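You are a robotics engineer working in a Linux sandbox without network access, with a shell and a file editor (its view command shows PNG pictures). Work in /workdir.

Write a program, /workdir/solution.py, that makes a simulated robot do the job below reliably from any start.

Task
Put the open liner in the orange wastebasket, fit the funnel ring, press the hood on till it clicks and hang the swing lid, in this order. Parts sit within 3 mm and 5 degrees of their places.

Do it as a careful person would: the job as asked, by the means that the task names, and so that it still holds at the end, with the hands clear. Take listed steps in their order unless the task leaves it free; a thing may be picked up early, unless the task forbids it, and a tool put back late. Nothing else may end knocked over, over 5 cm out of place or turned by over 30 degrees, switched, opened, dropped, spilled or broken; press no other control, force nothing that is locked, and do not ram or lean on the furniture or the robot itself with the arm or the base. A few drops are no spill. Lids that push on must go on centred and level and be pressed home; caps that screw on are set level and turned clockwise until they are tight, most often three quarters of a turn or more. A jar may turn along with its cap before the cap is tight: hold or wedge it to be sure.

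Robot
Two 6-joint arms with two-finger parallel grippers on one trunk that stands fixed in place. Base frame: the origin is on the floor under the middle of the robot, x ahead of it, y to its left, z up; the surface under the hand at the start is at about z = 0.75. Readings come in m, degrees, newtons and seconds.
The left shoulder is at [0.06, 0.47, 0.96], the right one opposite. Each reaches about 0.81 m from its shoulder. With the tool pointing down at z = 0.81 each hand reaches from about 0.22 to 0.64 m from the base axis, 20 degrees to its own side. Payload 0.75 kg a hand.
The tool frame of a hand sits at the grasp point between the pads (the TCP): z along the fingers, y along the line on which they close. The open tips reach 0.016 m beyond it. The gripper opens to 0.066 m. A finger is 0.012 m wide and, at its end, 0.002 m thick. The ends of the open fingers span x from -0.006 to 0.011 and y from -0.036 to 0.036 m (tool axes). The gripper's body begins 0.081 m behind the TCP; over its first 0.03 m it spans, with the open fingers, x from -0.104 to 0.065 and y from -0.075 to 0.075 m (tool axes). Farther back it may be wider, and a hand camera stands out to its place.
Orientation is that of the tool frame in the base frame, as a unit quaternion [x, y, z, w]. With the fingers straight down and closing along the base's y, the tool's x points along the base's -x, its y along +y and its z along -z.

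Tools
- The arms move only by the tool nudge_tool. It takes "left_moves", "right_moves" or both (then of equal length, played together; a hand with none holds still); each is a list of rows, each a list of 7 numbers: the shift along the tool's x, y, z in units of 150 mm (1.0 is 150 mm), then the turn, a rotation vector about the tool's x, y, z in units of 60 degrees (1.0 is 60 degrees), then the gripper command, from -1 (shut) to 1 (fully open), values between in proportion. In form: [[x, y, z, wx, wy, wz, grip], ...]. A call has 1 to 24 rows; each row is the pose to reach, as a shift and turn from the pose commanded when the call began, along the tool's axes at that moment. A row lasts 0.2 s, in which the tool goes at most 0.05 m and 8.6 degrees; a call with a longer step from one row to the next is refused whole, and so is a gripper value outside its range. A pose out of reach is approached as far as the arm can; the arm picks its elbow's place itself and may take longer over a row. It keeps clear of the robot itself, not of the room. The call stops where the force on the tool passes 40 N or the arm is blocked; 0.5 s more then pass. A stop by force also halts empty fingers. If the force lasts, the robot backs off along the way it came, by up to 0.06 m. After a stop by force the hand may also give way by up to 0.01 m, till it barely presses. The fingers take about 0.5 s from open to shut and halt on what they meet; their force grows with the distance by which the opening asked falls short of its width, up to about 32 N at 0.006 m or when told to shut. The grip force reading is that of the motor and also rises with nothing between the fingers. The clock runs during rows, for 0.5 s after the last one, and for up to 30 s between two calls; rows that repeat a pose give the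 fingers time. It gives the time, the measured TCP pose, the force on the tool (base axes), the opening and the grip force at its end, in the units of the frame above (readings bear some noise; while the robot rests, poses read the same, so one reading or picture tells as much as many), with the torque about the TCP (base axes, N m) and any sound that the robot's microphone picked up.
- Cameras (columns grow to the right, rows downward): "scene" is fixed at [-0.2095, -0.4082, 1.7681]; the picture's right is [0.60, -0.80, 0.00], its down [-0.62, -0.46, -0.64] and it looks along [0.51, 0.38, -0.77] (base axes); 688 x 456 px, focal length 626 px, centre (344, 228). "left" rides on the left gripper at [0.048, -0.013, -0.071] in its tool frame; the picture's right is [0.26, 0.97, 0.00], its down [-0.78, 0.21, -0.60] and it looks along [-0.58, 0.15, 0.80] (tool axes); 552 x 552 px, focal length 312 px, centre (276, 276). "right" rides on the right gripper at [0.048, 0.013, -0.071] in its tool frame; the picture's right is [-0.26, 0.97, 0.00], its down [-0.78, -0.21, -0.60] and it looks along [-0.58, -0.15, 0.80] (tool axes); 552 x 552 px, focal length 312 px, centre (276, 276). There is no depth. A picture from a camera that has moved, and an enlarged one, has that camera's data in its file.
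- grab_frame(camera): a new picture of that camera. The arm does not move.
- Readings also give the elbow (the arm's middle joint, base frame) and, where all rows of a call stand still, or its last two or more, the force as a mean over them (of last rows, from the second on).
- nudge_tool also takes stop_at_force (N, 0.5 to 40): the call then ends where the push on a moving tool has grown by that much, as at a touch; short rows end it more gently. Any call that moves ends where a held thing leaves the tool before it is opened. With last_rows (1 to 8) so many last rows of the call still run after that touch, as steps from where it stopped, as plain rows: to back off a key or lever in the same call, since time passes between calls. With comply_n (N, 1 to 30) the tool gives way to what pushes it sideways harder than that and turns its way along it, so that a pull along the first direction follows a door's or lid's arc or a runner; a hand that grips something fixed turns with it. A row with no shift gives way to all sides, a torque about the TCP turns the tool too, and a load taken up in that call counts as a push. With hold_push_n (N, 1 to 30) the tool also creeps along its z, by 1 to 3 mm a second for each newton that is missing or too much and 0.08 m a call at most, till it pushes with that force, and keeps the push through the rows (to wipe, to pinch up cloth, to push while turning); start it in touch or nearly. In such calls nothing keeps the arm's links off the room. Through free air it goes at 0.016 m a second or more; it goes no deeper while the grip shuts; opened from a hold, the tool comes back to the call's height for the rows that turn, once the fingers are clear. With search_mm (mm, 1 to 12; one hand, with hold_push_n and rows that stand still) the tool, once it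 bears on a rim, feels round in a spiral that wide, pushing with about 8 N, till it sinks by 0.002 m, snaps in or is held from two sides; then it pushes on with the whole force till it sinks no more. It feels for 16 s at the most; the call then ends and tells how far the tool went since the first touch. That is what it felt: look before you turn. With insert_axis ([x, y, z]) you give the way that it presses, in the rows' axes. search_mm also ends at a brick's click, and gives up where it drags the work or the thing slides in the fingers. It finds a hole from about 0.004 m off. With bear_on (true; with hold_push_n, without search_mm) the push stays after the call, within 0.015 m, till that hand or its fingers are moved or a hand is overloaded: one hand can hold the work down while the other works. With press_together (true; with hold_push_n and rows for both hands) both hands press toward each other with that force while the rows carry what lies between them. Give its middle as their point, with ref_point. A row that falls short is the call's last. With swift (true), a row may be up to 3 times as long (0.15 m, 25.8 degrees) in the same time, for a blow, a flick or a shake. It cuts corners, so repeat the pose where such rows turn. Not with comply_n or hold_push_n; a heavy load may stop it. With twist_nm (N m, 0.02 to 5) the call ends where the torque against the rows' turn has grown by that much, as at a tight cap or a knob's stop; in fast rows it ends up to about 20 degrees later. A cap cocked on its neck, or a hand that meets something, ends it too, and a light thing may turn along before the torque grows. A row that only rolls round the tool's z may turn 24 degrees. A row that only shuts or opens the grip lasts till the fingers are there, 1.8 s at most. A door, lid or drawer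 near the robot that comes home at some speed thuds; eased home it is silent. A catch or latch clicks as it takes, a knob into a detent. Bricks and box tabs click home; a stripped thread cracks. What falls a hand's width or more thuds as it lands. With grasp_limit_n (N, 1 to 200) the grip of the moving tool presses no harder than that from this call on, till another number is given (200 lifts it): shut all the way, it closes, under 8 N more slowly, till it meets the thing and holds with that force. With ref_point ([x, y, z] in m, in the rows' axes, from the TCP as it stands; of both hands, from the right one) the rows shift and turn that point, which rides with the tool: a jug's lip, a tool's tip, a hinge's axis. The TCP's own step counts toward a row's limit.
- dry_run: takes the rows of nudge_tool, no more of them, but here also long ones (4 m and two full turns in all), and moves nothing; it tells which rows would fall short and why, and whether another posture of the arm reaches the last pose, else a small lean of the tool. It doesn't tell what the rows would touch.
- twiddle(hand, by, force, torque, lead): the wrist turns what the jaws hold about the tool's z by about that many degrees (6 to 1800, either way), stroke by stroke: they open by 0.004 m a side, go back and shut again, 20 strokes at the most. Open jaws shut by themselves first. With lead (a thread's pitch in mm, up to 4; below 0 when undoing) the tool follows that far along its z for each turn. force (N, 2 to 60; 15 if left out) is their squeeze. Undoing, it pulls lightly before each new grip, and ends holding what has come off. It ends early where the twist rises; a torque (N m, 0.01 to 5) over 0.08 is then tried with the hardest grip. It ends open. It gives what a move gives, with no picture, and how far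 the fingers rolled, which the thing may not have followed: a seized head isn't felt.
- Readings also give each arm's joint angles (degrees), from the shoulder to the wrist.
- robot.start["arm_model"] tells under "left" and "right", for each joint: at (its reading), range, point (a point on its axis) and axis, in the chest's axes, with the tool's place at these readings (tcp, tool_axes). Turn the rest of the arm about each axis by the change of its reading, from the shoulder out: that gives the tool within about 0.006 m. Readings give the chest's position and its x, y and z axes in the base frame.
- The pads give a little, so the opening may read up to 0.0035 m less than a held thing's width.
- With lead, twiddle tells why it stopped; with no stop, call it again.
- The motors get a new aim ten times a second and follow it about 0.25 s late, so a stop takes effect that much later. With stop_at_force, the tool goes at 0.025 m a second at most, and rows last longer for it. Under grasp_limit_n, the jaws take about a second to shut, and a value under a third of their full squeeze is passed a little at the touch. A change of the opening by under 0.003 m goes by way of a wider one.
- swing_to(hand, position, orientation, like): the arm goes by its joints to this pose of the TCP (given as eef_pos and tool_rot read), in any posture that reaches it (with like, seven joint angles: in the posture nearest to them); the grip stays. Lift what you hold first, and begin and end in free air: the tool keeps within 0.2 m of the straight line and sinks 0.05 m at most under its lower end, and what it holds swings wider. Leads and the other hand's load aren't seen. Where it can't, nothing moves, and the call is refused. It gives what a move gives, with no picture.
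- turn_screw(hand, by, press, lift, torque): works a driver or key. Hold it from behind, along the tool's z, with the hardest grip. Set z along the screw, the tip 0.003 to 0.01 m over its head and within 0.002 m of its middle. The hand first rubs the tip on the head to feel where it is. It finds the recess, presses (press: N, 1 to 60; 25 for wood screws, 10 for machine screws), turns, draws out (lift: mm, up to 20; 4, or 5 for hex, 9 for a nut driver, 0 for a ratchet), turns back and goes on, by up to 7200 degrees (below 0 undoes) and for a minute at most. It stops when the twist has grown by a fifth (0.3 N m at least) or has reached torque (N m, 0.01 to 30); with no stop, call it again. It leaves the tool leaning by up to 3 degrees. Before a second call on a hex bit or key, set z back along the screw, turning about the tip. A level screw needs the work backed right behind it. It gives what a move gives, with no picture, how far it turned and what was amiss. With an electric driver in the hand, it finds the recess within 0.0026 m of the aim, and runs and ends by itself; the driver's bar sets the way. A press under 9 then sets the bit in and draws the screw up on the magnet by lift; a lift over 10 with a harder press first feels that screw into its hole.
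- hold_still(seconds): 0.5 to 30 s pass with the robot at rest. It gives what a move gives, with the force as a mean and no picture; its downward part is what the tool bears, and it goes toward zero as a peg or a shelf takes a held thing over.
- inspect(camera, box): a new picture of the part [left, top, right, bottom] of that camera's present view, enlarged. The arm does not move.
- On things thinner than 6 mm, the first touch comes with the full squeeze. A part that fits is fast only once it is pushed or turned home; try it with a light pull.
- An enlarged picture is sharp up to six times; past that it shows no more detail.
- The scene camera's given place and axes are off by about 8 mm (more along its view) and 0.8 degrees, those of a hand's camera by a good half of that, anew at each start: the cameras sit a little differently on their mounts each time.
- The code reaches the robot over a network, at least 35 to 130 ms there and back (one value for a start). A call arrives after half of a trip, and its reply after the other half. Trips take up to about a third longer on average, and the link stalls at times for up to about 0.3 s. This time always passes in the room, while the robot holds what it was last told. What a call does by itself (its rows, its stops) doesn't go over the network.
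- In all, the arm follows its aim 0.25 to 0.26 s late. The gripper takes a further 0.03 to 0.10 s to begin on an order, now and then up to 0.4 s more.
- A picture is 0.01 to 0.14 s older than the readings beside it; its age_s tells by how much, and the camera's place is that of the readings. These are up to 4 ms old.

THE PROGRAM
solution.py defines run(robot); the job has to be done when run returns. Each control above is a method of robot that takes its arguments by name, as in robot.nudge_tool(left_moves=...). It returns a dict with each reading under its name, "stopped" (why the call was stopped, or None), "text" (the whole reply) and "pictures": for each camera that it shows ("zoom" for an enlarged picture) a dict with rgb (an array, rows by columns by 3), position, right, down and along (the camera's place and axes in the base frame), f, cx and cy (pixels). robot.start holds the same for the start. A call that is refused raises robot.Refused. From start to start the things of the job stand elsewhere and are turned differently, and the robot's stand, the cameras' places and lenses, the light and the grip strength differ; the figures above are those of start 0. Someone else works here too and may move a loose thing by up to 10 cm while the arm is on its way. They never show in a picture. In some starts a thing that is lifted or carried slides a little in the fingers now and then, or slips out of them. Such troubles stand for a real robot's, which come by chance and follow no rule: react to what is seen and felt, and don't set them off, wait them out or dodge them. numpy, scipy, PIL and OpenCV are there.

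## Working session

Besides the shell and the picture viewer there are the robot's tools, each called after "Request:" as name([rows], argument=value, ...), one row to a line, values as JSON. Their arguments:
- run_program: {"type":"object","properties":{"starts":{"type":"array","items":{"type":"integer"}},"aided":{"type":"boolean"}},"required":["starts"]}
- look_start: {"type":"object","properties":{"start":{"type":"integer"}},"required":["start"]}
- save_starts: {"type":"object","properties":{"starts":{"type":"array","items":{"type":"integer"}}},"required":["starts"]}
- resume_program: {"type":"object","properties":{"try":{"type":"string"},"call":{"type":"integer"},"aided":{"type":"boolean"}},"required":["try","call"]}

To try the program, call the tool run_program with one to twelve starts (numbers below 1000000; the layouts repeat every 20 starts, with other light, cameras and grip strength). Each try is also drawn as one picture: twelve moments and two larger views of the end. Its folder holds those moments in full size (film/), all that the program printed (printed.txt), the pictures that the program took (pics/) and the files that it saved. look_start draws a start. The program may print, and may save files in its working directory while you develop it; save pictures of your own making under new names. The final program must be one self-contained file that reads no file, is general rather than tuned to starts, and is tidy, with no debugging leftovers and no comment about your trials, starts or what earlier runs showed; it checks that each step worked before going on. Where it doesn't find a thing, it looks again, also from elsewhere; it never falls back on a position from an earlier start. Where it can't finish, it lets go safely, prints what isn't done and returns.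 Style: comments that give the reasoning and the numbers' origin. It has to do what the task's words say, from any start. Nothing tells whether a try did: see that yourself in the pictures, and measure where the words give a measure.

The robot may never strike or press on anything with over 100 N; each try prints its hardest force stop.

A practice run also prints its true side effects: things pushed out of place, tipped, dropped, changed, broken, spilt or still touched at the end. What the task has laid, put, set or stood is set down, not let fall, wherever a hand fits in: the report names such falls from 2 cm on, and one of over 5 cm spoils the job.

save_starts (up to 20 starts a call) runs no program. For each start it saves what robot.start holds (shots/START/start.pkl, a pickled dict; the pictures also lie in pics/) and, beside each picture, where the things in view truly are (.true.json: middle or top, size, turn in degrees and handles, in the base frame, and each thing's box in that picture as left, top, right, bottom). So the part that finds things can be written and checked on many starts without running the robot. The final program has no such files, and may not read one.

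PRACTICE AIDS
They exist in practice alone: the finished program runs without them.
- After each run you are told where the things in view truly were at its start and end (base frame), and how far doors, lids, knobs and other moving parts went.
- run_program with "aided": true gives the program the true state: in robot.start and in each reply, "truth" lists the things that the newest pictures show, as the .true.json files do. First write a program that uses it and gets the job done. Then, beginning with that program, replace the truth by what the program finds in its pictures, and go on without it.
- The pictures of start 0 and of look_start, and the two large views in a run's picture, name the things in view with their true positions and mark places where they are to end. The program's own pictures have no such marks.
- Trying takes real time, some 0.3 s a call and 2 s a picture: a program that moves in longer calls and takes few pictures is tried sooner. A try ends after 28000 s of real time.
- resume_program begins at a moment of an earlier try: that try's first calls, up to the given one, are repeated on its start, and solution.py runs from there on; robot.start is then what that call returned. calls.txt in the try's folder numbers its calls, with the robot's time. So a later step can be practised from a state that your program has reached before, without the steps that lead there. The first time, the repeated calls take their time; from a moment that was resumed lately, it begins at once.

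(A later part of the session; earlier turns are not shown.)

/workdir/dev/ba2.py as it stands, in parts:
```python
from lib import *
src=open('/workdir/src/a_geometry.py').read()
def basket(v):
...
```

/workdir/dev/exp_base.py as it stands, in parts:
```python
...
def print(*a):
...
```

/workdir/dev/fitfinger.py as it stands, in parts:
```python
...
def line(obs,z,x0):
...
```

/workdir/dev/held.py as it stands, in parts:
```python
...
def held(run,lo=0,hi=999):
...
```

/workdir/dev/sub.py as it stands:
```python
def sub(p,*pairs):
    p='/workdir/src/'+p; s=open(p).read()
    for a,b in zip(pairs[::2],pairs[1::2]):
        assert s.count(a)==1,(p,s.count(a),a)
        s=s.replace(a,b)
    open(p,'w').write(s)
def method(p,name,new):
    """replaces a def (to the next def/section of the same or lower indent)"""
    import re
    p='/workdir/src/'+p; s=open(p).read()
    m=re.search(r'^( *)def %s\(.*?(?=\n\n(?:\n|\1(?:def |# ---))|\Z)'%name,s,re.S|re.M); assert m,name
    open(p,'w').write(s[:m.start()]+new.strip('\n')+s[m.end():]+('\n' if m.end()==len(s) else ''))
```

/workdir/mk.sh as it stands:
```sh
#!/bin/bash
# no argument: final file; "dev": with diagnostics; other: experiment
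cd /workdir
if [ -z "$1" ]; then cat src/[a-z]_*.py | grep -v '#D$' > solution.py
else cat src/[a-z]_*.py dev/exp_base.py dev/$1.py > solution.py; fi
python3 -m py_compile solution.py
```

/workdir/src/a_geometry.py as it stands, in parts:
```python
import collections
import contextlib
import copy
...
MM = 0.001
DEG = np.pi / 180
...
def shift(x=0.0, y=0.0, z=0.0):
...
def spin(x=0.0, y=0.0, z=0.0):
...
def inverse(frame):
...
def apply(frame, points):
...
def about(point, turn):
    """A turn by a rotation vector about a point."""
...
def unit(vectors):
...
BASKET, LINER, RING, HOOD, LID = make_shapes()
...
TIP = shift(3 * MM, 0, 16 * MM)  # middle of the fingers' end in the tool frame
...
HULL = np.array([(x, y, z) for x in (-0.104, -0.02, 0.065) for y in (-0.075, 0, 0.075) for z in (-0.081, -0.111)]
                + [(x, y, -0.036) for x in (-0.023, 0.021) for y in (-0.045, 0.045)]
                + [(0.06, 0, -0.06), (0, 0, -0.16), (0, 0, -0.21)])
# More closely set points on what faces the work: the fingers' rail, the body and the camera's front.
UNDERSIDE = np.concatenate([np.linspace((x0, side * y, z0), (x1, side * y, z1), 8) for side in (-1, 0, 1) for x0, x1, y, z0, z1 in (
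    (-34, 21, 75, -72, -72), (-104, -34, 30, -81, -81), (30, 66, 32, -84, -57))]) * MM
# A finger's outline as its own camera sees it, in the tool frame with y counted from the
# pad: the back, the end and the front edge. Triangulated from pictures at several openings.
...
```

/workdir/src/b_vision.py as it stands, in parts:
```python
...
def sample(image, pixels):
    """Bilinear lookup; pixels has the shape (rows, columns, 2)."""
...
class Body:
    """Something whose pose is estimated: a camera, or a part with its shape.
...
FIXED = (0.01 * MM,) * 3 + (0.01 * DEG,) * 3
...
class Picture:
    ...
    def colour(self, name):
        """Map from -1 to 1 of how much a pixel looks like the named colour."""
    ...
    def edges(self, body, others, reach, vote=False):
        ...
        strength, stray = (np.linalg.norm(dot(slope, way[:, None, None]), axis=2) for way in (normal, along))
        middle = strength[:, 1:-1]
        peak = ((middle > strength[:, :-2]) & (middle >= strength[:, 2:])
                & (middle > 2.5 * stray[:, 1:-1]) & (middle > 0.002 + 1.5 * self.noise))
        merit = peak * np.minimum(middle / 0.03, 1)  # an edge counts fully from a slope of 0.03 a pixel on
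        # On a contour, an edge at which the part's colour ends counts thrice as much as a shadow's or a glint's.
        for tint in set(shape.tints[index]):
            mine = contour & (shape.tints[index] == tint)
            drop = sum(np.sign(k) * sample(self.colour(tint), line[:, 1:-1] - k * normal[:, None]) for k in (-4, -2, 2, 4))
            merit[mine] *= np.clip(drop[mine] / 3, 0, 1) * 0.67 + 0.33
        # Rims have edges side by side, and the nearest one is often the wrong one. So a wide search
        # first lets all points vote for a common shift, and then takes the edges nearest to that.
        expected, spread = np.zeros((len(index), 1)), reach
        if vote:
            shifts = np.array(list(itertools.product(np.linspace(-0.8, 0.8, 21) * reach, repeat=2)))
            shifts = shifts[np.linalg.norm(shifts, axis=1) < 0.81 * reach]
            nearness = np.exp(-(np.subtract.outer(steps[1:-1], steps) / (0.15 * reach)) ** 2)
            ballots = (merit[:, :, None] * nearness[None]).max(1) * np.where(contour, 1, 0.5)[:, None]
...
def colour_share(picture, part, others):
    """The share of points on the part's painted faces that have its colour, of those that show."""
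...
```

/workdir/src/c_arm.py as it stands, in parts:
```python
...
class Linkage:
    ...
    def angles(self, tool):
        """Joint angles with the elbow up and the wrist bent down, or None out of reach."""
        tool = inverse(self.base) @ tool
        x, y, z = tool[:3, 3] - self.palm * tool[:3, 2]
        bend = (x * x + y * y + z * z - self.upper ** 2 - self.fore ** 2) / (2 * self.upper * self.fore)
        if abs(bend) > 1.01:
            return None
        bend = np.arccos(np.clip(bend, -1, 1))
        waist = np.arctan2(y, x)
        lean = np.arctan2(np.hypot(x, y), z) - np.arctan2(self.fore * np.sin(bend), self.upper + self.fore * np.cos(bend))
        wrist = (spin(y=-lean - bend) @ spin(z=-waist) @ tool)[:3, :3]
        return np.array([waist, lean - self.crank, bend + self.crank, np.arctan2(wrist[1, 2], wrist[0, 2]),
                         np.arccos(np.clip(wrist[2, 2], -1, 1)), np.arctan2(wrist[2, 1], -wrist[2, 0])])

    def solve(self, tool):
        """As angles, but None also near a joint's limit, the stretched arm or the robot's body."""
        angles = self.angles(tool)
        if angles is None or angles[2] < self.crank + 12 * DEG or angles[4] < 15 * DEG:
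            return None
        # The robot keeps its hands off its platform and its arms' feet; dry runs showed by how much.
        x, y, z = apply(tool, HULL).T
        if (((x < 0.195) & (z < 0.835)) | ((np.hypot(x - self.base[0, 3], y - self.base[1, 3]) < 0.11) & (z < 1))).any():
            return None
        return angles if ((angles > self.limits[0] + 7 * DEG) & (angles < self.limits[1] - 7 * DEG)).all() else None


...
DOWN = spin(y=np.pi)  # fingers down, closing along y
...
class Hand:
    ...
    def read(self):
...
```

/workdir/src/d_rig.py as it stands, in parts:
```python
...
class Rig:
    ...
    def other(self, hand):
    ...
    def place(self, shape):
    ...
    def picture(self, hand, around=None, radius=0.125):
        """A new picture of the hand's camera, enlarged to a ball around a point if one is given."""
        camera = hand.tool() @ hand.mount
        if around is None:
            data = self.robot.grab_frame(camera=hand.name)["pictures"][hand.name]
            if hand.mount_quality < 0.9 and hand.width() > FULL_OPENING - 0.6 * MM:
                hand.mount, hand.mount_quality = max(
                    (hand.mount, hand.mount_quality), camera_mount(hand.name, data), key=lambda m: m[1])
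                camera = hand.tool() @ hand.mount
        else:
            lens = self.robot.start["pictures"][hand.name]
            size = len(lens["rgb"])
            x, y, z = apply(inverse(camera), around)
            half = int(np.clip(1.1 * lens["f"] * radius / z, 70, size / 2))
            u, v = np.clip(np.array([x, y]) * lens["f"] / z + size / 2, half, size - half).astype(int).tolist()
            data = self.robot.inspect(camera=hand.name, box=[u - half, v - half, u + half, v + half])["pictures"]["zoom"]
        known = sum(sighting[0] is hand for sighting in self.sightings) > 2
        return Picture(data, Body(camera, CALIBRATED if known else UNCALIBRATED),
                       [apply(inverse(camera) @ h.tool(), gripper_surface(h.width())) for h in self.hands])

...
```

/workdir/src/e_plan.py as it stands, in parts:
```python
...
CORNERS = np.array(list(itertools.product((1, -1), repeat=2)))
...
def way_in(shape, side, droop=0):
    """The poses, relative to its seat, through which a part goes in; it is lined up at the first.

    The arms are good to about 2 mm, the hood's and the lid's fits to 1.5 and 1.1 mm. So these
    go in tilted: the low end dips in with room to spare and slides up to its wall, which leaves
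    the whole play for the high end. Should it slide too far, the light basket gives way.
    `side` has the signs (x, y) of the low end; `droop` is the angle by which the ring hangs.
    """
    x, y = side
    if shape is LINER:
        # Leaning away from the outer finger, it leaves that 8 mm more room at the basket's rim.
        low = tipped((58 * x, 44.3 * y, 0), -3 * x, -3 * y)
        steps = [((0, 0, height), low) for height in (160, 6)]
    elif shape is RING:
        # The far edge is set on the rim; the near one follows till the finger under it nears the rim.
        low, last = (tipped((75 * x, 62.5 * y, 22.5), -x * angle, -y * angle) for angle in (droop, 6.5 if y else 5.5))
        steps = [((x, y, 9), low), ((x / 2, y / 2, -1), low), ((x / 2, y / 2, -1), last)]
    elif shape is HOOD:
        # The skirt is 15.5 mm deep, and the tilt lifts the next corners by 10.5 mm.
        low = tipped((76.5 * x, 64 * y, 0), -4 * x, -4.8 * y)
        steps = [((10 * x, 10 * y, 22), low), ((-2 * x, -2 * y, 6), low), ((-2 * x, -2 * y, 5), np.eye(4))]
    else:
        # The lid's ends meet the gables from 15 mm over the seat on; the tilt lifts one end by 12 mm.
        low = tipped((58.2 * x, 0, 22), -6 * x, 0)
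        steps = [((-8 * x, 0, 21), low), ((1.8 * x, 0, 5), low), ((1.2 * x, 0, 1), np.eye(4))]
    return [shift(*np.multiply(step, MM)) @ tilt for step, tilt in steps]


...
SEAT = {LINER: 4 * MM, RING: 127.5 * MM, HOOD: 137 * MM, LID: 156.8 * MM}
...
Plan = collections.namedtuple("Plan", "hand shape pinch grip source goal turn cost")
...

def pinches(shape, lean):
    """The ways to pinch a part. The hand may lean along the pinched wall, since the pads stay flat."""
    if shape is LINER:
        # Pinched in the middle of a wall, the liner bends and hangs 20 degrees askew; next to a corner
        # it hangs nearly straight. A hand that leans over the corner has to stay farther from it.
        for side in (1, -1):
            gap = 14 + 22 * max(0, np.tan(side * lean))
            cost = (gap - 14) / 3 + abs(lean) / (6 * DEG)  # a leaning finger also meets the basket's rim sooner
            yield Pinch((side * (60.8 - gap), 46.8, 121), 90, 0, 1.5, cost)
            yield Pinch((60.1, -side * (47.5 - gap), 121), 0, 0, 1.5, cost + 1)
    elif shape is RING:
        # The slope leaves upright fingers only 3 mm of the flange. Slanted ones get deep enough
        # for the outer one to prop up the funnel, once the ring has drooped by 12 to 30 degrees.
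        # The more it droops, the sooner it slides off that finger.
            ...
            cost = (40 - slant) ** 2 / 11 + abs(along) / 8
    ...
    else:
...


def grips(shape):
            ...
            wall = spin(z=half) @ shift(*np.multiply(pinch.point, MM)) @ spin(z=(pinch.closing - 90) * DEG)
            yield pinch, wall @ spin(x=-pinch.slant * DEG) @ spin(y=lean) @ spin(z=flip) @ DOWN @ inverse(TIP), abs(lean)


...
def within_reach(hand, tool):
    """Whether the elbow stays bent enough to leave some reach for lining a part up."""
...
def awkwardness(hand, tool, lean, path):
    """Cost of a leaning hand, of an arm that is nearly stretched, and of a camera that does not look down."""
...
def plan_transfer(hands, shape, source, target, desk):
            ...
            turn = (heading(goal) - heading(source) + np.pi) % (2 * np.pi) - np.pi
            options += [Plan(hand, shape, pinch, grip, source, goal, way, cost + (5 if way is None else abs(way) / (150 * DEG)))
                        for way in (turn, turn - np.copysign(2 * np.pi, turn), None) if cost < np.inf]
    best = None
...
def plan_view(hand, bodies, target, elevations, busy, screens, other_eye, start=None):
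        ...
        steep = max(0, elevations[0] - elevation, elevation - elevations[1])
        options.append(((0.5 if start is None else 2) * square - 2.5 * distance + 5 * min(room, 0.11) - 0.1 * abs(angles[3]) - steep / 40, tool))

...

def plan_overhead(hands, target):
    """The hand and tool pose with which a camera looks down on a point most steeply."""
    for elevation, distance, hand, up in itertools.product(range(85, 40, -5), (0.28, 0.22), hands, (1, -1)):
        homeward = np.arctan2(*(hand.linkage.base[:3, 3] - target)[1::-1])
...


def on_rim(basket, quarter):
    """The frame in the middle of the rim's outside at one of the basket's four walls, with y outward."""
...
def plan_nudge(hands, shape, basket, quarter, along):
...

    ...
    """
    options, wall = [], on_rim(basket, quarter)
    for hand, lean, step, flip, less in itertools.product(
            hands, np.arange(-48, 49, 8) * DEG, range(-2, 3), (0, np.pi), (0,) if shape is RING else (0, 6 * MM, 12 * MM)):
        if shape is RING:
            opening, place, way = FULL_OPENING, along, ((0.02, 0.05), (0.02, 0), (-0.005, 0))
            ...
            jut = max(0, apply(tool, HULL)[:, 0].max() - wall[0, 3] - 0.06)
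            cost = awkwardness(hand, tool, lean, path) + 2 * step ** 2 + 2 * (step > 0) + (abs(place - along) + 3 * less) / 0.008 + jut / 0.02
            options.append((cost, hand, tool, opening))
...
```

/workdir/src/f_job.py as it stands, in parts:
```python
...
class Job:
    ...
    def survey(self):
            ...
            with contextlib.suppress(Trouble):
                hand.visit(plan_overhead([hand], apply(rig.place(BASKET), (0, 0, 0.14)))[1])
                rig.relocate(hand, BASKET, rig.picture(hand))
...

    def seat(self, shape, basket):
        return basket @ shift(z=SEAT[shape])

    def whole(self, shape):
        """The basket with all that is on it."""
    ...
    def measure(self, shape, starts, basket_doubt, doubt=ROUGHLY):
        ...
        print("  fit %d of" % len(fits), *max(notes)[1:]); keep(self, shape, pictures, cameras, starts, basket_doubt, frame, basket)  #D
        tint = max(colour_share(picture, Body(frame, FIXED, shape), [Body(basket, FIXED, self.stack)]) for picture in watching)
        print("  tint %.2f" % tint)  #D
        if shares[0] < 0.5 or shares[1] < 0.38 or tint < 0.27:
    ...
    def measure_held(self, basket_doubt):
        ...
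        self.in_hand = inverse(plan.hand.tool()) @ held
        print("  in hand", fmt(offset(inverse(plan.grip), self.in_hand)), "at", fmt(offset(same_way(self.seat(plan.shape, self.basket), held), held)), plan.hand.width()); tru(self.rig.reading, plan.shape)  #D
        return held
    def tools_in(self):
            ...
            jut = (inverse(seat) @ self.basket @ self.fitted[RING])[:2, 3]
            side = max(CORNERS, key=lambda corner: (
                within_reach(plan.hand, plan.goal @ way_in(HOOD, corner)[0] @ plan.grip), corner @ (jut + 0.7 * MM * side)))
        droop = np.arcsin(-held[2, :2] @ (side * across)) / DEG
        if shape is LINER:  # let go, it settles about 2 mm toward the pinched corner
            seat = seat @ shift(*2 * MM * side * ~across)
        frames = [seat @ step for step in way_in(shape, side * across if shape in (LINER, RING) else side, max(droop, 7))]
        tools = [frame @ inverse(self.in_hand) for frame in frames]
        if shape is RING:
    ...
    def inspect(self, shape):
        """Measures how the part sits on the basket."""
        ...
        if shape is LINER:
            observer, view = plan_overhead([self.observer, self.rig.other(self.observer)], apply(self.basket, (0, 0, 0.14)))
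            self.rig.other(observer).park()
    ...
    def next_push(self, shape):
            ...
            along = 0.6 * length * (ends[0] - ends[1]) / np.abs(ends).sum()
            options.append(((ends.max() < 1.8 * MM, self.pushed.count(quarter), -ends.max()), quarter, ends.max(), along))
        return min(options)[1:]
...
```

```bash
cd /workdir/dev; python3 t_tr.py 023_start9 46 70 "swing lid" "hood"; python3 t_tr.py 014_start9 64 69 "ring"; ls ../runs/023_start9 ../runs/023_start9/film; cat mc.txt
```

```text
46 nudge_ l6 [350. 409. 834.] F[ 0.  1. -5.] w5 | swing lid [348. 397. 808.] y107.0 t1 | hood [418.  26. 916.] y-15.0 t0
47 nudge_ l12 [ 351.  400. 1010.] F[ 0.  1. -4.] w5 | swing lid [351. 394. 977.] y107.0 t1 | hood [418.  26. 916.] y-15.0 t0
48 nudge_ l24 [ 388.  216. 1012.] F[-7.  6. -4.] w5 | swing lid [383. 221. 978.] y9.0 t0 | hood [418.  26. 916.] y-15.0 t0
49 nudge_ l24 [ 398.  104. 1008.] F[-2.  1. -0.] w5 | swing lid [403. 118. 978.] y-90.0 t0 | hood [418.  26. 916.] y-15.0 t0
50 nudge_ l24 [ 401.   48. 1001.] F[-5.  8. -4.] w0 | swing lid [457. 175. 801.] y170.0 t148 | hood [418.  26. 916.] y-15.0 t0
51 nudge_ l4 [ 402.   46. 1004.] F[ 4. -4.  3.] w12 | swing lid [448. 230. 768.] y150.0 t136 | hood [418.  26. 916.] y-15.0 t0
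52 nudge_ l14 [ 403.   45. 1037.] F[-2.  5. -5.] w12 | swing lid [448. 230. 768.] y150.0 t136 | hood [418.  26. 916.] y-15.0 t0
53 nudge_ l4 [ 402.   48. 1068.] F[-10.  13.  -8.] w12 | swing lid [448. 230. 768.] y150.0 t136 | hood [418.  26. 916.] y-15.0 t0
54 nudge_ l17 [ 247.  440. 1142.] F[ 3. -2.  4.] w22 | swing lid [448. 230. 768.] y150.0 t136 | hood [418.  26. 916.] y-15.0 t0
55 nudge_ r13 [ 244. -446. 1142.] F[3. 2. 4.] w66 | swing lid [448. 230. 768.] y150.0 t136 | hood [418.  26. 916.] y-15.0 t0
56 nudge_ l14 [ 302.  410. 1158.] F[-5.  2. -6.] w66 | swing lid [448. 230. 768.] y150.0 t136 | hood [418.  26. 916.] y-15.0 t0
57 grab_f left | swing lid [448. 230. 768.] y150.0 t136 | hood [418.  26. 916.] y-15.0 t0
58 nudge_ l8 [ 302.  203. 1164.] F[-6.  5. -6.] w66 | swing lid [448. 230. 768.] y150.0 t136 | hood [418.  26. 916.] y-15.0 t0
59 grab_f left | swing lid [448. 230. 768.] y150.0 t136 | hood [418.  26. 916.] y-15.0 t0
60 nudge_ l9 [ 248.  436. 1140.] F[4. 0. 4.] w66 | swing lid [448. 230. 768.] y150.0 t136 | hood [418.  26. 916.] y-15.0 t0
61 nudge_ l6 [ 303.  409. 1158.] F[-6.  1. -7.] w66 | swing lid [448. 230. 768.] y150.0 t136 | hood [418.  26. 916.] y-15.0 t0
62 grab_f left | swing lid [448. 230. 768.] y150.0 t136 | hood [418.  26. 916.] y-15.0 t0
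63 nudge_ l8 [ 301.  203. 1165.] F[-4.  5. -6.] w66 | swing lid [448. 230. 768.] y150.0 t136 | hood [418.  26. 916.] y-15.0 t0
64 grab_f left | swing lid [448. 230. 768.] y150.0 t136 | hood [418.  26. 916.] y-15.0 t0
65 nudge_ l6 [ 373.   73. 1131.] F[-8.  9. -7.] w66 | swing lid [448. 230. 768.] y150.0 t136 | hood [418.  26. 916.] y-15.0 t0
66 grab_f left | swing lid [448. 230. 768.] y150.0 t136 | hood [418.  26. 916.] y-15.0 t0
67 nudge_ l8 [ 436.  282. 1157.] F[11. -5.  6.] w66 | swing lid [448. 230. 768.] y150.0 t136 | hood [418.  26. 916.] y-15.0 t0
68 grab_f left | swing lid [448. 230. 768.] y150.0 t136 | hood [418.  26. 916.] y-15.0 t0
69 nudge_ l8 [ 226.  270. 1125.] F[ 5. -1.  4.] w66 | swing lid [448. 230. 768.] y150.0 t136 | hood [418.  26. 916.] y-15.0 t0
64 nudge_ r9 [ 357. -159.  784.] F[0. 0. 3.] w39 | ring [ 420. -158.  762.] y89.0 t0
65 nudge_ r9 [ 356. -160.  784.] F[-0. -0.  2.] w39 | ring [ 420. -158.  762.] y89.0 t0
66 grab_f right | ring [ 420. -158.  762.] y89.0 t0
67 nudge_ r4 [ 357. -160.  784.] F[ 0. -2.  3.] w9 | ring [ 420. -159.  763.] y89.0 t0
68 nudge_ r13 [ 356. -160.  873.] F[1. 0. 4.] w0 | ring [ 435. -162.  762.] y88.0 t0
../runs/023_start9:
calls.txt
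diag.txt
film
film.png
log.pkl
meas.pkl
pics
printed.txt
solution.py
states.pkl

../runs/023_start9/film:
00_288s.png
01_322s.png
02_339s.png
03_376s.png
04_421s.png
05_444s.png
06_494s.png
07_530s.png
08_597s.png
09_668s.png
10_704s.png
11_747s.png
 0/0  1s
 1/0  2s
 2/0  13s
```

View /workdir/runs/023_start9/film.png

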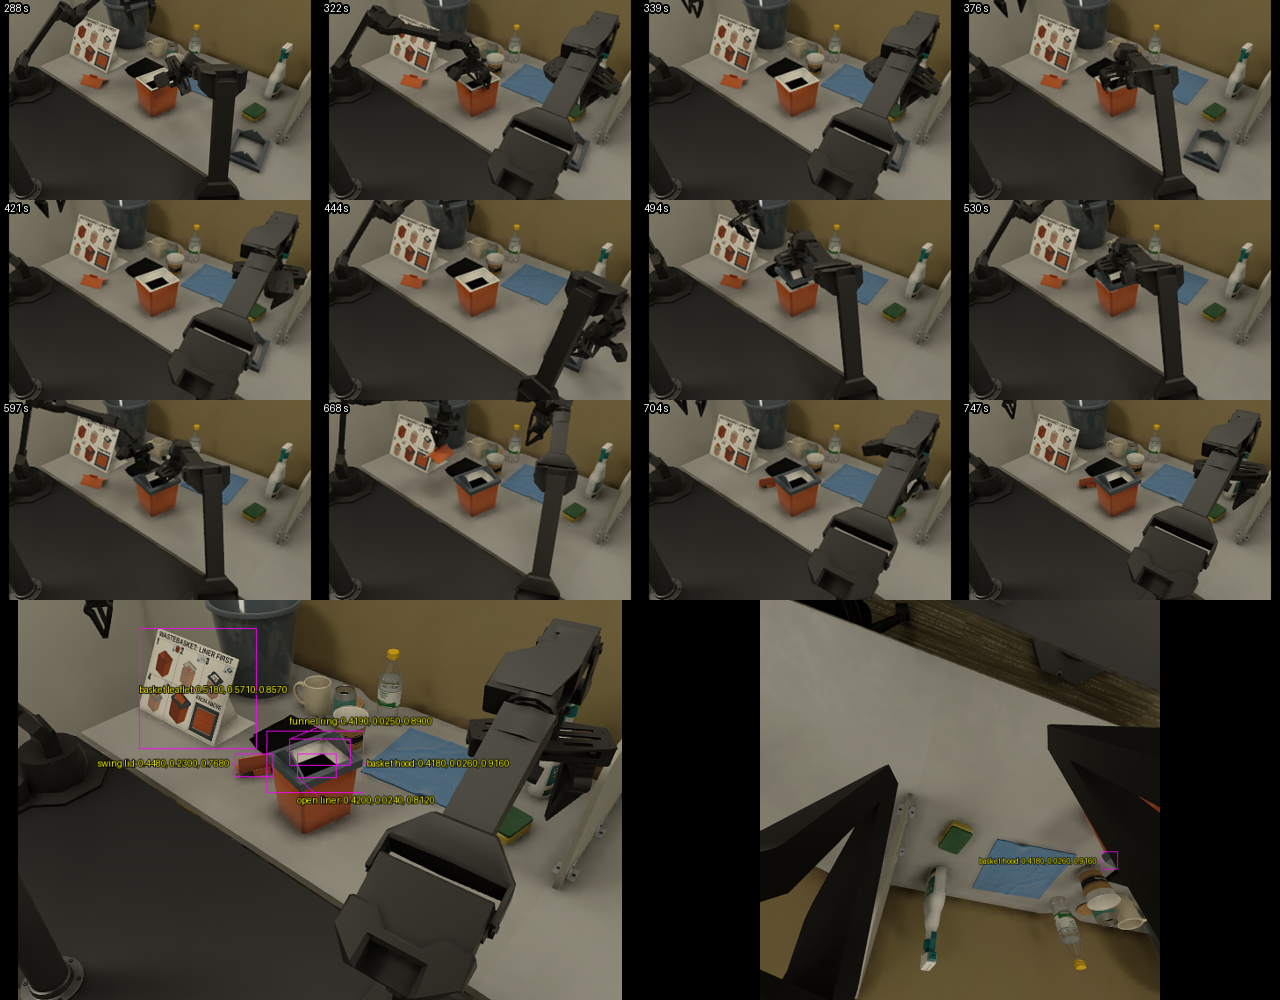

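```bash
cd /workdir && cp -r src src_old7 && cd dev && cat > ed.py <<'E'
from sub import *
sub('a_geometry.py','import collections\n','''"""Assembles a swing-lid wastebasket: liner, funnel ring, hood and lid, in this order.

The arms are soft and their readings are off by millimetres, while the fits are tight. So all
that counts is measured with the hands' cameras, by fitting the parts' outlines to the pictures:
one hand holds a part while the other watches it and the basket together. Each part is measured
again once it is let go, and is pushed to the middle or fitted anew if it does not sit right.

Poses are 4 x 4 matrices in the base frame; lengths are in m and angles in radians unless told.
"""

import collections
''',
'''UNDERSIDE = np.concatenate([np.linspace((x0, side * y, z0), (x1, side * y, z1), 8) for side in (-1, 0, 1) for x0, x1, y, z0, z1 in (
    (-34, 21, 75, -72, -72), (-104, -34, 30, -81, -81), (30, 66, 32, -84, -57))]) * MM''',
'''UNDERSIDE = np.concatenate([
    np.linspace((x0, side * y, z0), (x1, side * y, z1), 8) for side in (-1, 0, 1)
    for x0, x1, y, z0, z1 in ((-34, 21, 75, -72, -72), (-104, -34, 30, -81, -81), (30, 66, 32, -84, -57))]) * MM''')
sub('b_vision.py','''            drop = sum(np.sign(k) * sample(self.colour(tint), line[:, 1:-1] - k * normal[:, None]) for k in (-4, -2, 2, 4))''',
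'''            drop = sum(np.sign(k) * sample(self.colour(tint), line[:, 1:-1] - k * normal[:, None])
                       for k in (-4, -2, 2, 4))''')
sub('c_arm.py','''        lean = np.arctan2(np.hypot(x, y), z) - np.arctan2(self.fore * np.sin(bend), self.upper + self.fore * np.cos(bend))''',
'''        lean = (np.arctan2(np.hypot(x, y), z)
                - np.arctan2(self.fore * np.sin(bend), self.upper + self.fore * np.cos(bend)))''',
'''        # The robot keeps its hands off its platform and its arms' feet; dry runs showed by how much.
        x, y, z = apply(tool, HULL).T
        if (((x < 0.195) & (z < 0.835)) | ((np.hypot(x - self.base[0, 3], y - self.base[1, 3]) < 0.11) & (z < 1))).any():''',
'''        # The robot keeps its hands off its platform and its arms' feet; the bounds are those of dry_run.
        x, y, z = apply(tool, HULL).T
        from_foot = np.hypot(x - self.base[0, 3], y - self.base[1, 3])
        if (((x < 0.195) & (z < 0.835)) | ((from_foot < 0.11) & (z < 1))).any():''')
sub('d_rig.py','''            data = self.robot.inspect(camera=hand.name, box=[u - half, v - half, u + half, v + half])["pictures"]["zoom"]''',
'''            box = [u - half, v - half, u + half, v + half]
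            data = self.robot.inspect(camera=hand.name, box=box)["pictures"]["zoom"]''')
sub('e_plan.py','''            yield pinch, wall @ spin(x=-pinch.slant * DEG) @ spin(y=lean) @ spin(z=flip) @ DOWN @ inverse(TIP), abs(lean)''',
'''            fingers = wall @ spin(x=-pinch.slant * DEG) @ spin(y=lean) @ spin(z=flip) @ DOWN
            yield pinch, fingers @ inverse(TIP), abs(lean)''',
'''            options += [Plan(hand, shape, pinch, grip, source, goal, way, cost + (5 if way is None else abs(way) / (150 * DEG)))
                        for way in (turn, turn - np.copysign(2 * np.pi, turn), None) if cost < np.inf]''',
'''            for way in (turn, turn - np.copysign(2 * np.pi, turn), None) if cost < np.inf else ():
                detour = 5 if way is None else abs(way) / (150 * DEG)
                options.append(Plan(hand, shape, pinch, grip, source, goal, way, cost + detour))''',
'''        options.append(((0.5 if start is None else 2) * square - 2.5 * distance + 5 * min(room, 0.11) - 0.1 * abs(angles[3]) - steep / 40, tool))''',
'''        gain = (0.5 if start is None else 2) * square + 5 * min(room, 0.11)
        options.append((gain - 2.5 * distance - 0.1 * abs(angles[3]) - steep / 40, tool))''',
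'''    options, wall = [], on_rim(basket, quarter)
    for hand, lean, step, flip, less in itertools.product(
            hands, np.arange(-48, 49, 8) * DEG, range(-2, 3), (0, np.pi), (0,) if shape is RING else (0, 6 * MM, 12 * MM)):''',
'''    options, wall = [], on_rim(basket, quarter)
    shallower = (0,) if shape is RING else (0, 6 * MM, 12 * MM)
    for hand, lean, step, flip, less in itertools.product(
            hands, np.arange(-48, 49, 8) * DEG, range(-2, 3), (0, np.pi), shallower):''',
'''            cost = awkwardness(hand, tool, lean, path) + 2 * step ** 2 + 2 * (step > 0) + (abs(place - along) + 3 * less) / 0.008 + jut / 0.02''',
'''            cost = (awkwardness(hand, tool, lean, path) + 2 * step ** 2 + 2 * (step > 0)
                    + (abs(place - along) + 3 * less) / 0.008 + jut / 0.02)''')
sub('f_job.py','''        tint = max(colour_share(picture, Body(frame, FIXED, shape), [Body(basket, FIXED, self.stack)]) for picture in watching)''',
'''        tint = max(colour_share(picture, Body(frame, FIXED, shape), [Body(basket, FIXED, self.stack)])
                   for picture in watching)''',
'''            side = max(CORNERS, key=lambda corner: (
                within_reach(plan.hand, plan.goal @ way_in(HOOD, corner)[0] @ plan.grip), corner @ (jut + 0.7 * MM * side)))
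        droop = np.arcsin(-held[2, :2] @ (side * across)) / DEG
        if shape is LINER:  # let go, it settles about 2 mm toward the pinched corner
            seat = seat @ shift(*2 * MM * side * ~across)
        frames = [seat @ step for step in way_in(shape, side * across if shape in (LINER, RING) else side, max(droop, 7))]''',
'''            side = max(CORNERS, key=lambda corner: (
                within_reach(plan.hand, plan.goal @ way_in(HOOD, corner)[0] @ plan.grip),
                corner @ (jut + 0.7 * MM * side)))
        if shape is LINER:  # let go, it settles about 2 mm toward the pinched corner
            seat = seat @ shift(*2 * MM * side * ~across)
        droop = max(7, np.arcsin(-held[2, :2] @ (side * across)) / DEG)
        frames = [seat @ step for step in way_in(shape, side * across if shape in (LINER, RING) else side, droop)]''',
'''        if shape is RING:
            droop = (54 - plan.pinch.slant) * DEG
            axis = unit(np.cross((plan.grip @ TIP)[:3, 3] * (plan.pinch.closing == 0, plan.pinch.closing == 90, 0), (0, 0, -1)))
            self.in_hand = self.in_hand @ about(apply(plan.grip @ TIP, (0, 0, -0.013)), -axis * droop)''',
'''        if shape is RING:  # a first guess of its droop, which ends when the funnel lies on the outer finger
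            outward = unit((plan.grip @ TIP)[:3, 3] * (plan.pinch.closing == 0, plan.pinch.closing == 90, 0))
            droop = np.cross(outward, (0, 0, 1)) * (54 - plan.pinch.slant) * DEG
            self.in_hand = self.in_hand @ about(apply(plan.grip @ TIP, (0, 0, -0.013)), droop)''',
'''            observer, view = plan_overhead([self.observer, self.rig.other(self.observer)], apply(self.basket, (0, 0, 0.14)))''',
'''            observer, view = plan_overhead([self.observer, self.rig.other(self.observer)], self.basket)''',
'''plan_overhead([hand], apply(rig.place(BASKET), (0, 0, 0.14)))[1]''','''plan_overhead([hand], rig.place(BASKET))[1]''',
'''            options.append(((ends.max() < 1.8 * MM, self.pushed.count(quarter), -ends.max()), quarter, ends.max(), along))''',
'''            rank = (ends.max() < 1.8 * MM, self.pushed.count(quarter), -ends.max())
            options.append((rank, quarter, ends.max(), along))''')
sub('e_plan.py','''def plan_overhead(hands, target):
    """The hand and tool pose with which a camera looks down on a point most steeply."""
''','''def plan_overhead(hands, basket):
    """The hand and tool pose with which a camera looks into the basket most steeply."""
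    target = apply(basket, (0, 0, 0.14))
''')
E
python3 ed.py; cd ..; ./mk.sh; awk 'length>120{print FNR": "$0}' solution.py; cat > dev/t_unused.py <<'E'
import ast,re,collections
s=open('/workdir/solution.py').read(); t=ast.parse(s)
names=collections.Counter(re.findall(r'[A-Za-z_]\w*',s))
for n in ast.walk(t):
    if isinstance(n,(ast.FunctionDef,ast.ClassDef)) and names[n.name]<2: print('unused',n.name)
    if isinstance(n,ast.FunctionDef):
        st={x.id for x in ast.walk(n) if isinstance(x,ast.Name) and isinstance(x.ctx,ast.Store)}|{a.arg for a in n.args.args}
        ld={x.id for x in ast.walk(n) if isinstance(x,ast.Name) and isinstance(x.ctx,ast.Load)}
        if st-ld-{'_'}: print(n.name,st-ld-{'_'})
for n in t.body:
    if isinstance(n,ast.Assign):
        for x in ast.walk(n.targets[0]):
            if isinstance(x,ast.Name) and names[x.id]<2: print('const',x.id)
import builtins
g={x.id for x in ast.walk(t) if isinstance(x,ast.Name) and isinstance(x.ctx,ast.Store)}|{n.name for n in ast.walk(t) if isinstance(n,(ast.FunctionDef,ast.ClassDef))}|{a.arg for n in ast.walk(t) if isinstance(n,ast.arguments) for a in n.args+[x for x in (n.vararg,n.kwarg) if x]}|{a.asname or a.name for n in ast.walk(t) if isinstance(n,(ast.Import,ast.ImportFrom)) for a in n.names}|{n.name for n in ast.walk(t) if isinstance(n,ast.ExceptHandler)}
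print('undefined',{x.id for x in ast.walk(t) if isinstance(x,ast.Name) and x.id not in g and not hasattr(builtins,x.id)})
E
python3 dev/t_unused.py; grep -n "print(" solution.py; cat dev/mc.txt
```

```text
unused run
seat {'self'}
undefined set()
1887:            print(f"The liner stays {np.hypot(*place[:2, 3]) / MM:.0f} mm off the middle.")
1908:                print(f"The {shape.name} sits askew; once more.")
1910:                print(f"Trouble: {trouble}.")
1922:        print(f"Giving up: {trouble}.")
1926:        print(f"The hands are not parked: {trouble}.")
1928:    print("Not done: " + ", ".join(missing) if missing else "Done.")
 0/0  1s
 1/0  2s
 2/0  13s
 3/0 iner [0. 0.] r28 l 43,46/0 l 8 t  67 c5 + r 60,15/0 l40 t  -1 c21 14s
 4/0  32s
 5/0 iner [0. 0.] r28 l 28,46/0 l40 t 999 c22 | ring [0. 0.] r28 r 60,20/40 l24 t  11 c25 21s
 6/0  10s
```

```bash
cd /workdir && sed -i 's/self\.seat(/seated(/g' src/f_job.py && cd dev && cat > ed.py <<'E'
from sub import *
sub('f_job.py','''    def seat(self, shape, basket):
        return basket @ shift(z=SEAT[shape])

''','')
sub('e_plan.py','''def pinches(shape, lean):''','''def seated(shape, basket):
    """The part's pose in the finished basket."""
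    return basket @ shift(z=SEAT[shape])


def pinches(shape, lean):''')
E
python3 ed.py; cd ..; ./mk.sh; python3 dev/t_unused.py; awk 'length>120{print FNR": "$0}' solution.py; ./mk.sh dev
```

```text
unused run
undefined set()
```

Request:
run_program(starts=[164,165,166,168,169,170,171,172,173,177,223,175], aided=true)

```text
start 164: the program ran to its end; ended at 856 s after 395 calls; force stops 0; side effects: none; picture: runs/041_start164/film.png
truly, at the start (base frame, m): open liner middle [0.37, 0.105, 0.808]; desk bin top [0.433, -0.065, 0.754], turned 178.0 degrees; funnel ring middle [0.366, -0.226, 0.762], turned 178.0 degrees; swing lid middle [0.341, 0.304, 0.772], turned 94.0 degrees; basket hood middle [0.383, -0.398, 0.778], turned -19.0 degrees; orange wastebasket middle [0.433, -0.065, 0.825], turned 178.0 degrees; spare bin bag middle [0.612, 0.176, 0.757]; paper cup middle [0.67, 0.02, 0.806], turned -90.0 degrees; sponge middle [0.65, -0.44, 0.766]
truly, at the end (base frame, m): open liner middle [0.429, -0.065, 0.812]; funnel ring middle [0.431, -0.065, 0.89], turned -1.0 degrees; swing lid middle [0.43, -0.065, 0.931], turned 179.0 degrees; basket hood middle [0.431, -0.065, 0.916], turned -1.0 degrees; basket leaflet middle [0.517, 0.477, 0.857], turned -80.0 degrees
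truly, parts that move: spray bottle trigger turns from 0 (shut) to 20 (open) degrees: -0 at the start, -0 to -0 on the way, -0 at the end
Trouble: the hood is not where it was.
Done.
cpu 148

start 165: the program ran to its end; ended at 958 s after 416 calls; force stops 1, the hardest at 40 N; side effects: none; picture: runs/041_start165/film.png
truly, at the start (base frame, m): open liner middle [0.42, 0.105, 0.808]; funnel ring middle [0.53, -0.297, 0.762], turned -60.0 degrees; swing lid middle [0.404, 0.283, 0.772], turned -82.0 degrees; basket hood middle [0.441, -0.502, 0.778], turned 81.0 degrees; orange wastebasket middle [0.463, -0.069, 0.825], turned 132.0 degrees; spare bin bag middle [0.662, 0.176, 0.757]; paper cup middle [0.72, 0.02, 0.806], turned -90.0 degrees
truly, at the end (base frame, m): open liner middle [0.461, -0.071, 0.813]; funnel ring middle [0.463, -0.069, 0.89], turned 132.0 degrees; swing lid middle [0.462, -0.069, 0.931], turned -48.0 degrees; basket hood middle [0.463, -0.069, 0.916], turned 132.0 degrees
truly, parts that move: spray bottle trigger turns from 0 (shut) to 20 (open) degrees: -0 at the start, -0 to -0 on the way, -0 at the end
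Trouble: a move ended early (stopped in row 17 (right hand): the arm was blocked (forearm on something outside); the commanded pose is now the measured one).
Trouble: a move ended early (stopped in row 8 (right hand): the force on the tool passed its limit at 40 N (the readings are from after the stop); the commanded pose is now the measured one).
Trouble: a move ended early (stopped in row 7 (right hand): the arm was blocked (hand on something outside); the commanded pose is now the measured one).
Trouble: a move ended early (stopped in row 8 (right hand): the arm was blocked (hand on something outside); the commanded pose is now the measured one).
Trouble: a move ended early (stopped in row 6 (right hand): the arm was blocked (hand on something outside); the commanded pose is now the measured one).
Trouble: a move ended early (stopped in row 6 (right hand): the arm was blocked (hand on something outside); the commanded pose is now the measured one).
Done.
cpu 156

start 166: the program ran to its end; ended at 777 s after 346 calls; force stops 0; side effects: none; picture: runs/041_start166/film.png
truly, at the start (base frame, m): open liner middle [0.47, 0.205, 0.808]; funnel ring middle [0.481, -0.193, 0.762], turned -83.0 degrees; swing lid middle [0.443, 0.426, 0.772], turned 96.0 degrees; basket hood middle [0.487, -0.398, 0.778], turned 76.0 degrees; orange wastebasket middle [0.572, 0.012, 0.825], turned 111.0 degrees
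truly, at the end (base frame, m): open liner middle [0.57, 0.015, 0.812]; funnel ring middle [0.571, 0.013, 0.89], turned -67.0 degrees; swing lid middle [0.571, 0.013, 0.931], turned 113.0 degrees; basket hood middle [0.571, 0.013, 0.916], turned 113.0 degrees
truly, parts that move: spray bottle trigger turns from 0 (shut) to 20 (open) degrees: -0 at the start, -0 to -0 on the way, -0 at the end
Trouble: the hood is not where it was.
Done.
cpu 118

start 168: the program ran to its end; ended at 693 s after 345 calls; force stops 0; side effects: none; picture: runs/041_start168/film.png
truly, at the start (base frame, m): open liner middle [0.32, 0.205, 0.808]; desk bin top [0.416, 0.029, 0.754], turned -112.0 degrees; funnel ring middle [0.436, -0.169, 0.762], turned 22.0 degrees; swing lid middle [0.299, 0.33, 0.772], turned -179.0 degrees; basket hood middle [0.38, -0.37, 0.778], turned 31.0 degrees; orange wastebasket middle [0.416, 0.029, 0.825], turned -112.0 degrees; paper cup middle [0.62, 0.12, 0.806], turned -90.0 degrees; spare bin bag middle [0.562, 0.276, 0.757]; sponge middle [0.6, -0.34, 0.766]; empty can middle [0.71, 0.21, 0.807], turned -90.0 degrees; cleaning cloth middle [0.7, -0.082, 0.753], its own corners [[0.562, 0.038, 0.753], [0.58, -0.218, 0.753], [0.837, -0.202, 0.754], [0.821, 0.056, 0.755]], 100% lying open
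truly, at the end (base frame, m): open liner middle [0.415, 0.026, 0.812]; funnel ring middle [0.415, 0.028, 0.89], turned 69.0 degrees; swing lid middle [0.415, 0.026, 0.931], turned 69.0 degrees; basket hood middle [0.415, 0.028, 0.916], turned 69.0 degrees; basket leaflet middle [0.474, 0.578, 0.857], turned -82.0 degrees
truly, parts that move: spray bottle trigger turns from 0 (shut) to 20 (open) degrees: -0 at the start, -0 to -0 on the way, -0 at the end
Done.
cpu 100

start 169: the program ran to its end; ended at 963 s after 453 calls; force stops 0; side effects: none; picture: runs/041_start169/film.png
truly, at the start (base frame, m): open liner middle [0.37, 0.205, 0.808]; funnel ring middle [0.42, -0.158, 0.762], turned 89.0 degrees; swing lid middle [0.352, 0.397, 0.772], turned 107.0 degrees; basket hood middle [0.442, -0.411, 0.778], turned 9.0 degrees; orange wastebasket middle [0.419, 0.024, 0.825], turned -14.0 degrees
truly, at the end (base frame, m): open liner middle [0.415, 0.026, 0.812]; funnel ring middle [0.415, 0.024, 0.89], turned 171.0 degrees; swing lid middle [0.415, 0.025, 0.931], turned -9.0 degrees; basket hood middle [0.415, 0.024, 0.916], turned -9.0 degrees; basket leaflet middle [0.518, 0.571, 0.857], turned -89.0 degrees
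truly, parts that move: spray bottle trigger turns from 0 (shut) to 20 (open) degrees: -0 at the start, -0 to -0 on the way, -0 at the end
Done.
cpu 104

start 170: the program ran to its end; ended at 600 s after 297 calls; force stops 0; side effects: none; picture: runs/041_start170/film.png
truly, at the start (base frame, m): open liner middle [0.37, 0.155, 0.808]; desk bin top [0.377, -0.003, 0.754], turned 149.0 degrees; funnel ring middle [0.461, -0.225, 0.762], turned 160.0 degrees; swing lid middle [0.345, 0.296, 0.772], turned -84.0 degrees; basket hood middle [0.39, -0.418, 0.778], turned 166.0 degrees; orange wastebasket middle [0.377, -0.003, 0.825], turned 149.0 degrees
truly, at the end (base frame, m): open liner middle [0.376, -0.003, 0.812]; funnel ring middle [0.377, -0.002, 0.89], turned 149.0 degrees; swing lid middle [0.376, -0.001, 0.931], turned 149.0 degrees; basket hood middle [0.377, -0.002, 0.916], turned 149.0 degrees; basket leaflet middle [0.526, 0.511, 0.857], turned -85.0 degrees
truly, parts that move: spray bottle trigger turns from 0 (shut) to 20 (open) degrees: -0 at the start, -0 to -0 on the way, -0 at the end
Done.
cpu 93

start 171: the program ran to its end; ended at 914 s after 439 calls; force stops 0; side effects: none; picture: runs/041_start171/film.png
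truly, at the start (base frame, m): open liner middle [0.42, 0.205, 0.808]; funnel ring middle [0.473, -0.162, 0.762], turned 5.0 degrees; swing lid middle [0.373, 0.481, 0.772], turned -87.0 degrees; basket hood middle [0.427, -0.326, 0.778], turned -89.0 degrees; orange wastebasket middle [0.397, 0.046, 0.825], turned 104.0 degrees; spare bin bag middle [0.662, 0.276, 0.757]; paper cup middle [0.72, 0.12, 0.806], turned -90.0 degrees; basket leaflet middle [0.541, 0.566, 0.857], turned -92.0 degrees
truly, at the end (base frame, m): open liner middle [0.397, 0.045, 0.812]; funnel ring middle [0.397, 0.044, 0.89], turned 104.0 degrees; swing lid middle [0.397, 0.046, 0.931], turned -76.0 degrees; basket hood middle [0.397, 0.045, 0.916], turned 104.0 degrees
truly, parts that move: spray bottle trigger turns from 0 (shut) to 20 (open) degrees: -0 at the start, -0 to -0 on the way, -0 at the end
Trouble: the hood does not go in.
Done.
cpu 151

start 172: the program ran to its end; ended at 802 s after 360 calls; force stops 0; side effects: none; picture: runs/041_start172/film.png
truly, at the start (base frame, m): open liner middle [0.37, 0.105, 0.808]; desk bin top [0.341, -0.09, 0.754], turned 11.0 degrees; funnel ring middle [0.42, -0.305, 0.762], turned 24.0 degrees; swing lid middle [0.314, 0.299, 0.772], turned -21.0 degrees; basket hood middle [0.406, -0.535, 0.778], turned 146.0 degrees; orange wastebasket middle [0.341, -0.09, 0.825], turned 11.0 degrees; spare bin bag middle [0.612, 0.176, 0.757]
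truly, at the end (base frame, m): open liner middle [0.342, -0.09, 0.812]; funnel ring middle [0.34, -0.09, 0.89], turned 11.0 degrees; swing lid middle [0.342, -0.091, 0.931], turned -169.0 degrees; basket hood middle [0.341, -0.091, 0.916], turned -169.0 degrees; basket leaflet middle [0.521, 0.487, 0.857], turned -87.0 degrees
truly, parts that move: spray bottle trigger turns from 0 (shut) to 20 (open) degrees: -0 at the start, -0 to -0 on the way, -0 at the end
Done.
cpu 156

start 173: the program ran to its end; ended at 710 s after 336 calls; force stops 0; side effects: none; picture: runs/041_start173/film.png
truly, at the start (base frame, m): open liner middle [0.37, 0.055, 0.808]; desk bin top [0.404, -0.097, 0.754], turned -169.0 degrees; funnel ring middle [0.407, -0.354, 0.762], turned -143.0 degrees; swing lid middle [0.364, 0.17, 0.772], turned 2.0 degrees; basket hood middle [0.404, -0.568, 0.778], turned 159.0 degrees; orange wastebasket middle [0.404, -0.097, 0.825], turned -169.0 degrees; spare bin bag middle [0.612, 0.126, 0.757]; paper cup middle [0.67, -0.03, 0.806], turned -90.0 degrees
truly, at the end (base frame, m): open liner middle [0.406, -0.099, 0.812]; funnel ring middle [0.403, -0.097, 0.89], turned 12.0 degrees; swing lid middle [0.404, -0.098, 0.931], turned 12.0 degrees; basket hood middle [0.403, -0.098, 0.916], turned -168.0 degrees; basket leaflet middle [0.467, 0.442, 0.857], turned -91.0 degrees
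Done.
cpu 102

start 177: the program ran to its end; ended at 999 s after 466 calls; force stops 0; side effects: none; picture: runs/041_start177/film.png
truly, at the start (base frame, m): open liner middle [0.42, 0.205, 0.808]; funnel ring middle [0.44, -0.153, 0.762], turned -106.0 degrees; swing lid middle [0.388, 0.338, 0.772], turned -1.0 degrees; basket hood middle [0.502, -0.442, 0.778], turned 111.0 degrees; orange wastebasket middle [0.502, 0.048, 0.825], turned 20.0 degrees
truly, at the end (base frame, m): open liner middle [0.503, 0.046, 0.812]; funnel ring middle [0.502, 0.046, 0.89], turned 19.0 degrees; swing lid middle [0.504, 0.047, 0.931], turned 19.0 degrees; basket hood middle [0.502, 0.047, 0.916], turned -161.0 degrees
truly, parts that move: spray bottle trigger turns from 0 (shut) to 20 (open) degrees: -0 at the start, -0 to -0 on the way, -0 at the end
Trouble: the funnel ring is not where it was.
Done.
cpu 136

start 223: the program ran to its end; ended at 948 s after 440 calls; force stops 0; side effects: none; picture: runs/041_start223/film.png
truly, at the start (base frame, m): open liner middle [0.47, 0.055, 0.808]; funnel ring middle [0.545, -0.322, 0.762], turned -2.0 degrees; swing lid middle [0.426, 0.306, 0.772], turned 95.0 degrees; basket hood middle [0.504, -0.537, 0.778], turned -53.0 degrees; orange wastebasket middle [0.484, -0.098, 0.825], turned 159.0 degrees; spare bin bag middle [0.712, 0.126, 0.757]
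truly, at the end (base frame, m): open liner middle [0.483, -0.095, 0.812]; funnel ring middle [0.484, -0.097, 0.89], turned -21.0 degrees; swing lid middle [0.485, -0.098, 0.931], turned -21.0 degrees; basket hood middle [0.484, -0.097, 0.916], turned -21.0 degrees
Trouble: the funnel ring is not where it was.
Done.
cpu 154

start 175: the program ran to its end; ended at 928 s after 473 calls; force stops 0; side effects: none; picture: runs/041_start175/film.png
truly, at the start (base frame, m): open liner middle [0.37, 0.105, 0.808]; desk bin top [0.4, -0.1, 0.754], turned 166.0 degrees; funnel ring middle [0.416, -0.29, 0.762], turned 178.0 degrees; swing lid middle [0.325, 0.309, 0.772], turned -96.0 degrees; basket hood middle [0.461, -0.521, 0.778], turned 55.0 degrees; orange wastebasket middle [0.4, -0.1, 0.825], turned 166.0 degrees; spare bin bag middle [0.612, 0.176, 0.757]; paper cup middle [0.67, 0.02, 0.806], turned -90.0 degrees
truly, at the end (base frame, m): open liner middle [0.391, -0.099, 0.812]; funnel ring middle [0.392, -0.101, 0.89], turned 169.0 degrees; swing lid middle [0.392, -0.101, 0.931], turned 169.0 degrees; basket hood middle [0.392, -0.101, 0.916], turned -11.0 degrees; basket leaflet middle [0.492, 0.47, 0.857], turned -90.0 degrees
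truly, parts that move: spray bottle trigger turns from 0 (shut) to 20 (open) degrees: -0 at the start, -0 to -0 on the way, -0 at the end
Done.
cpu 128
```

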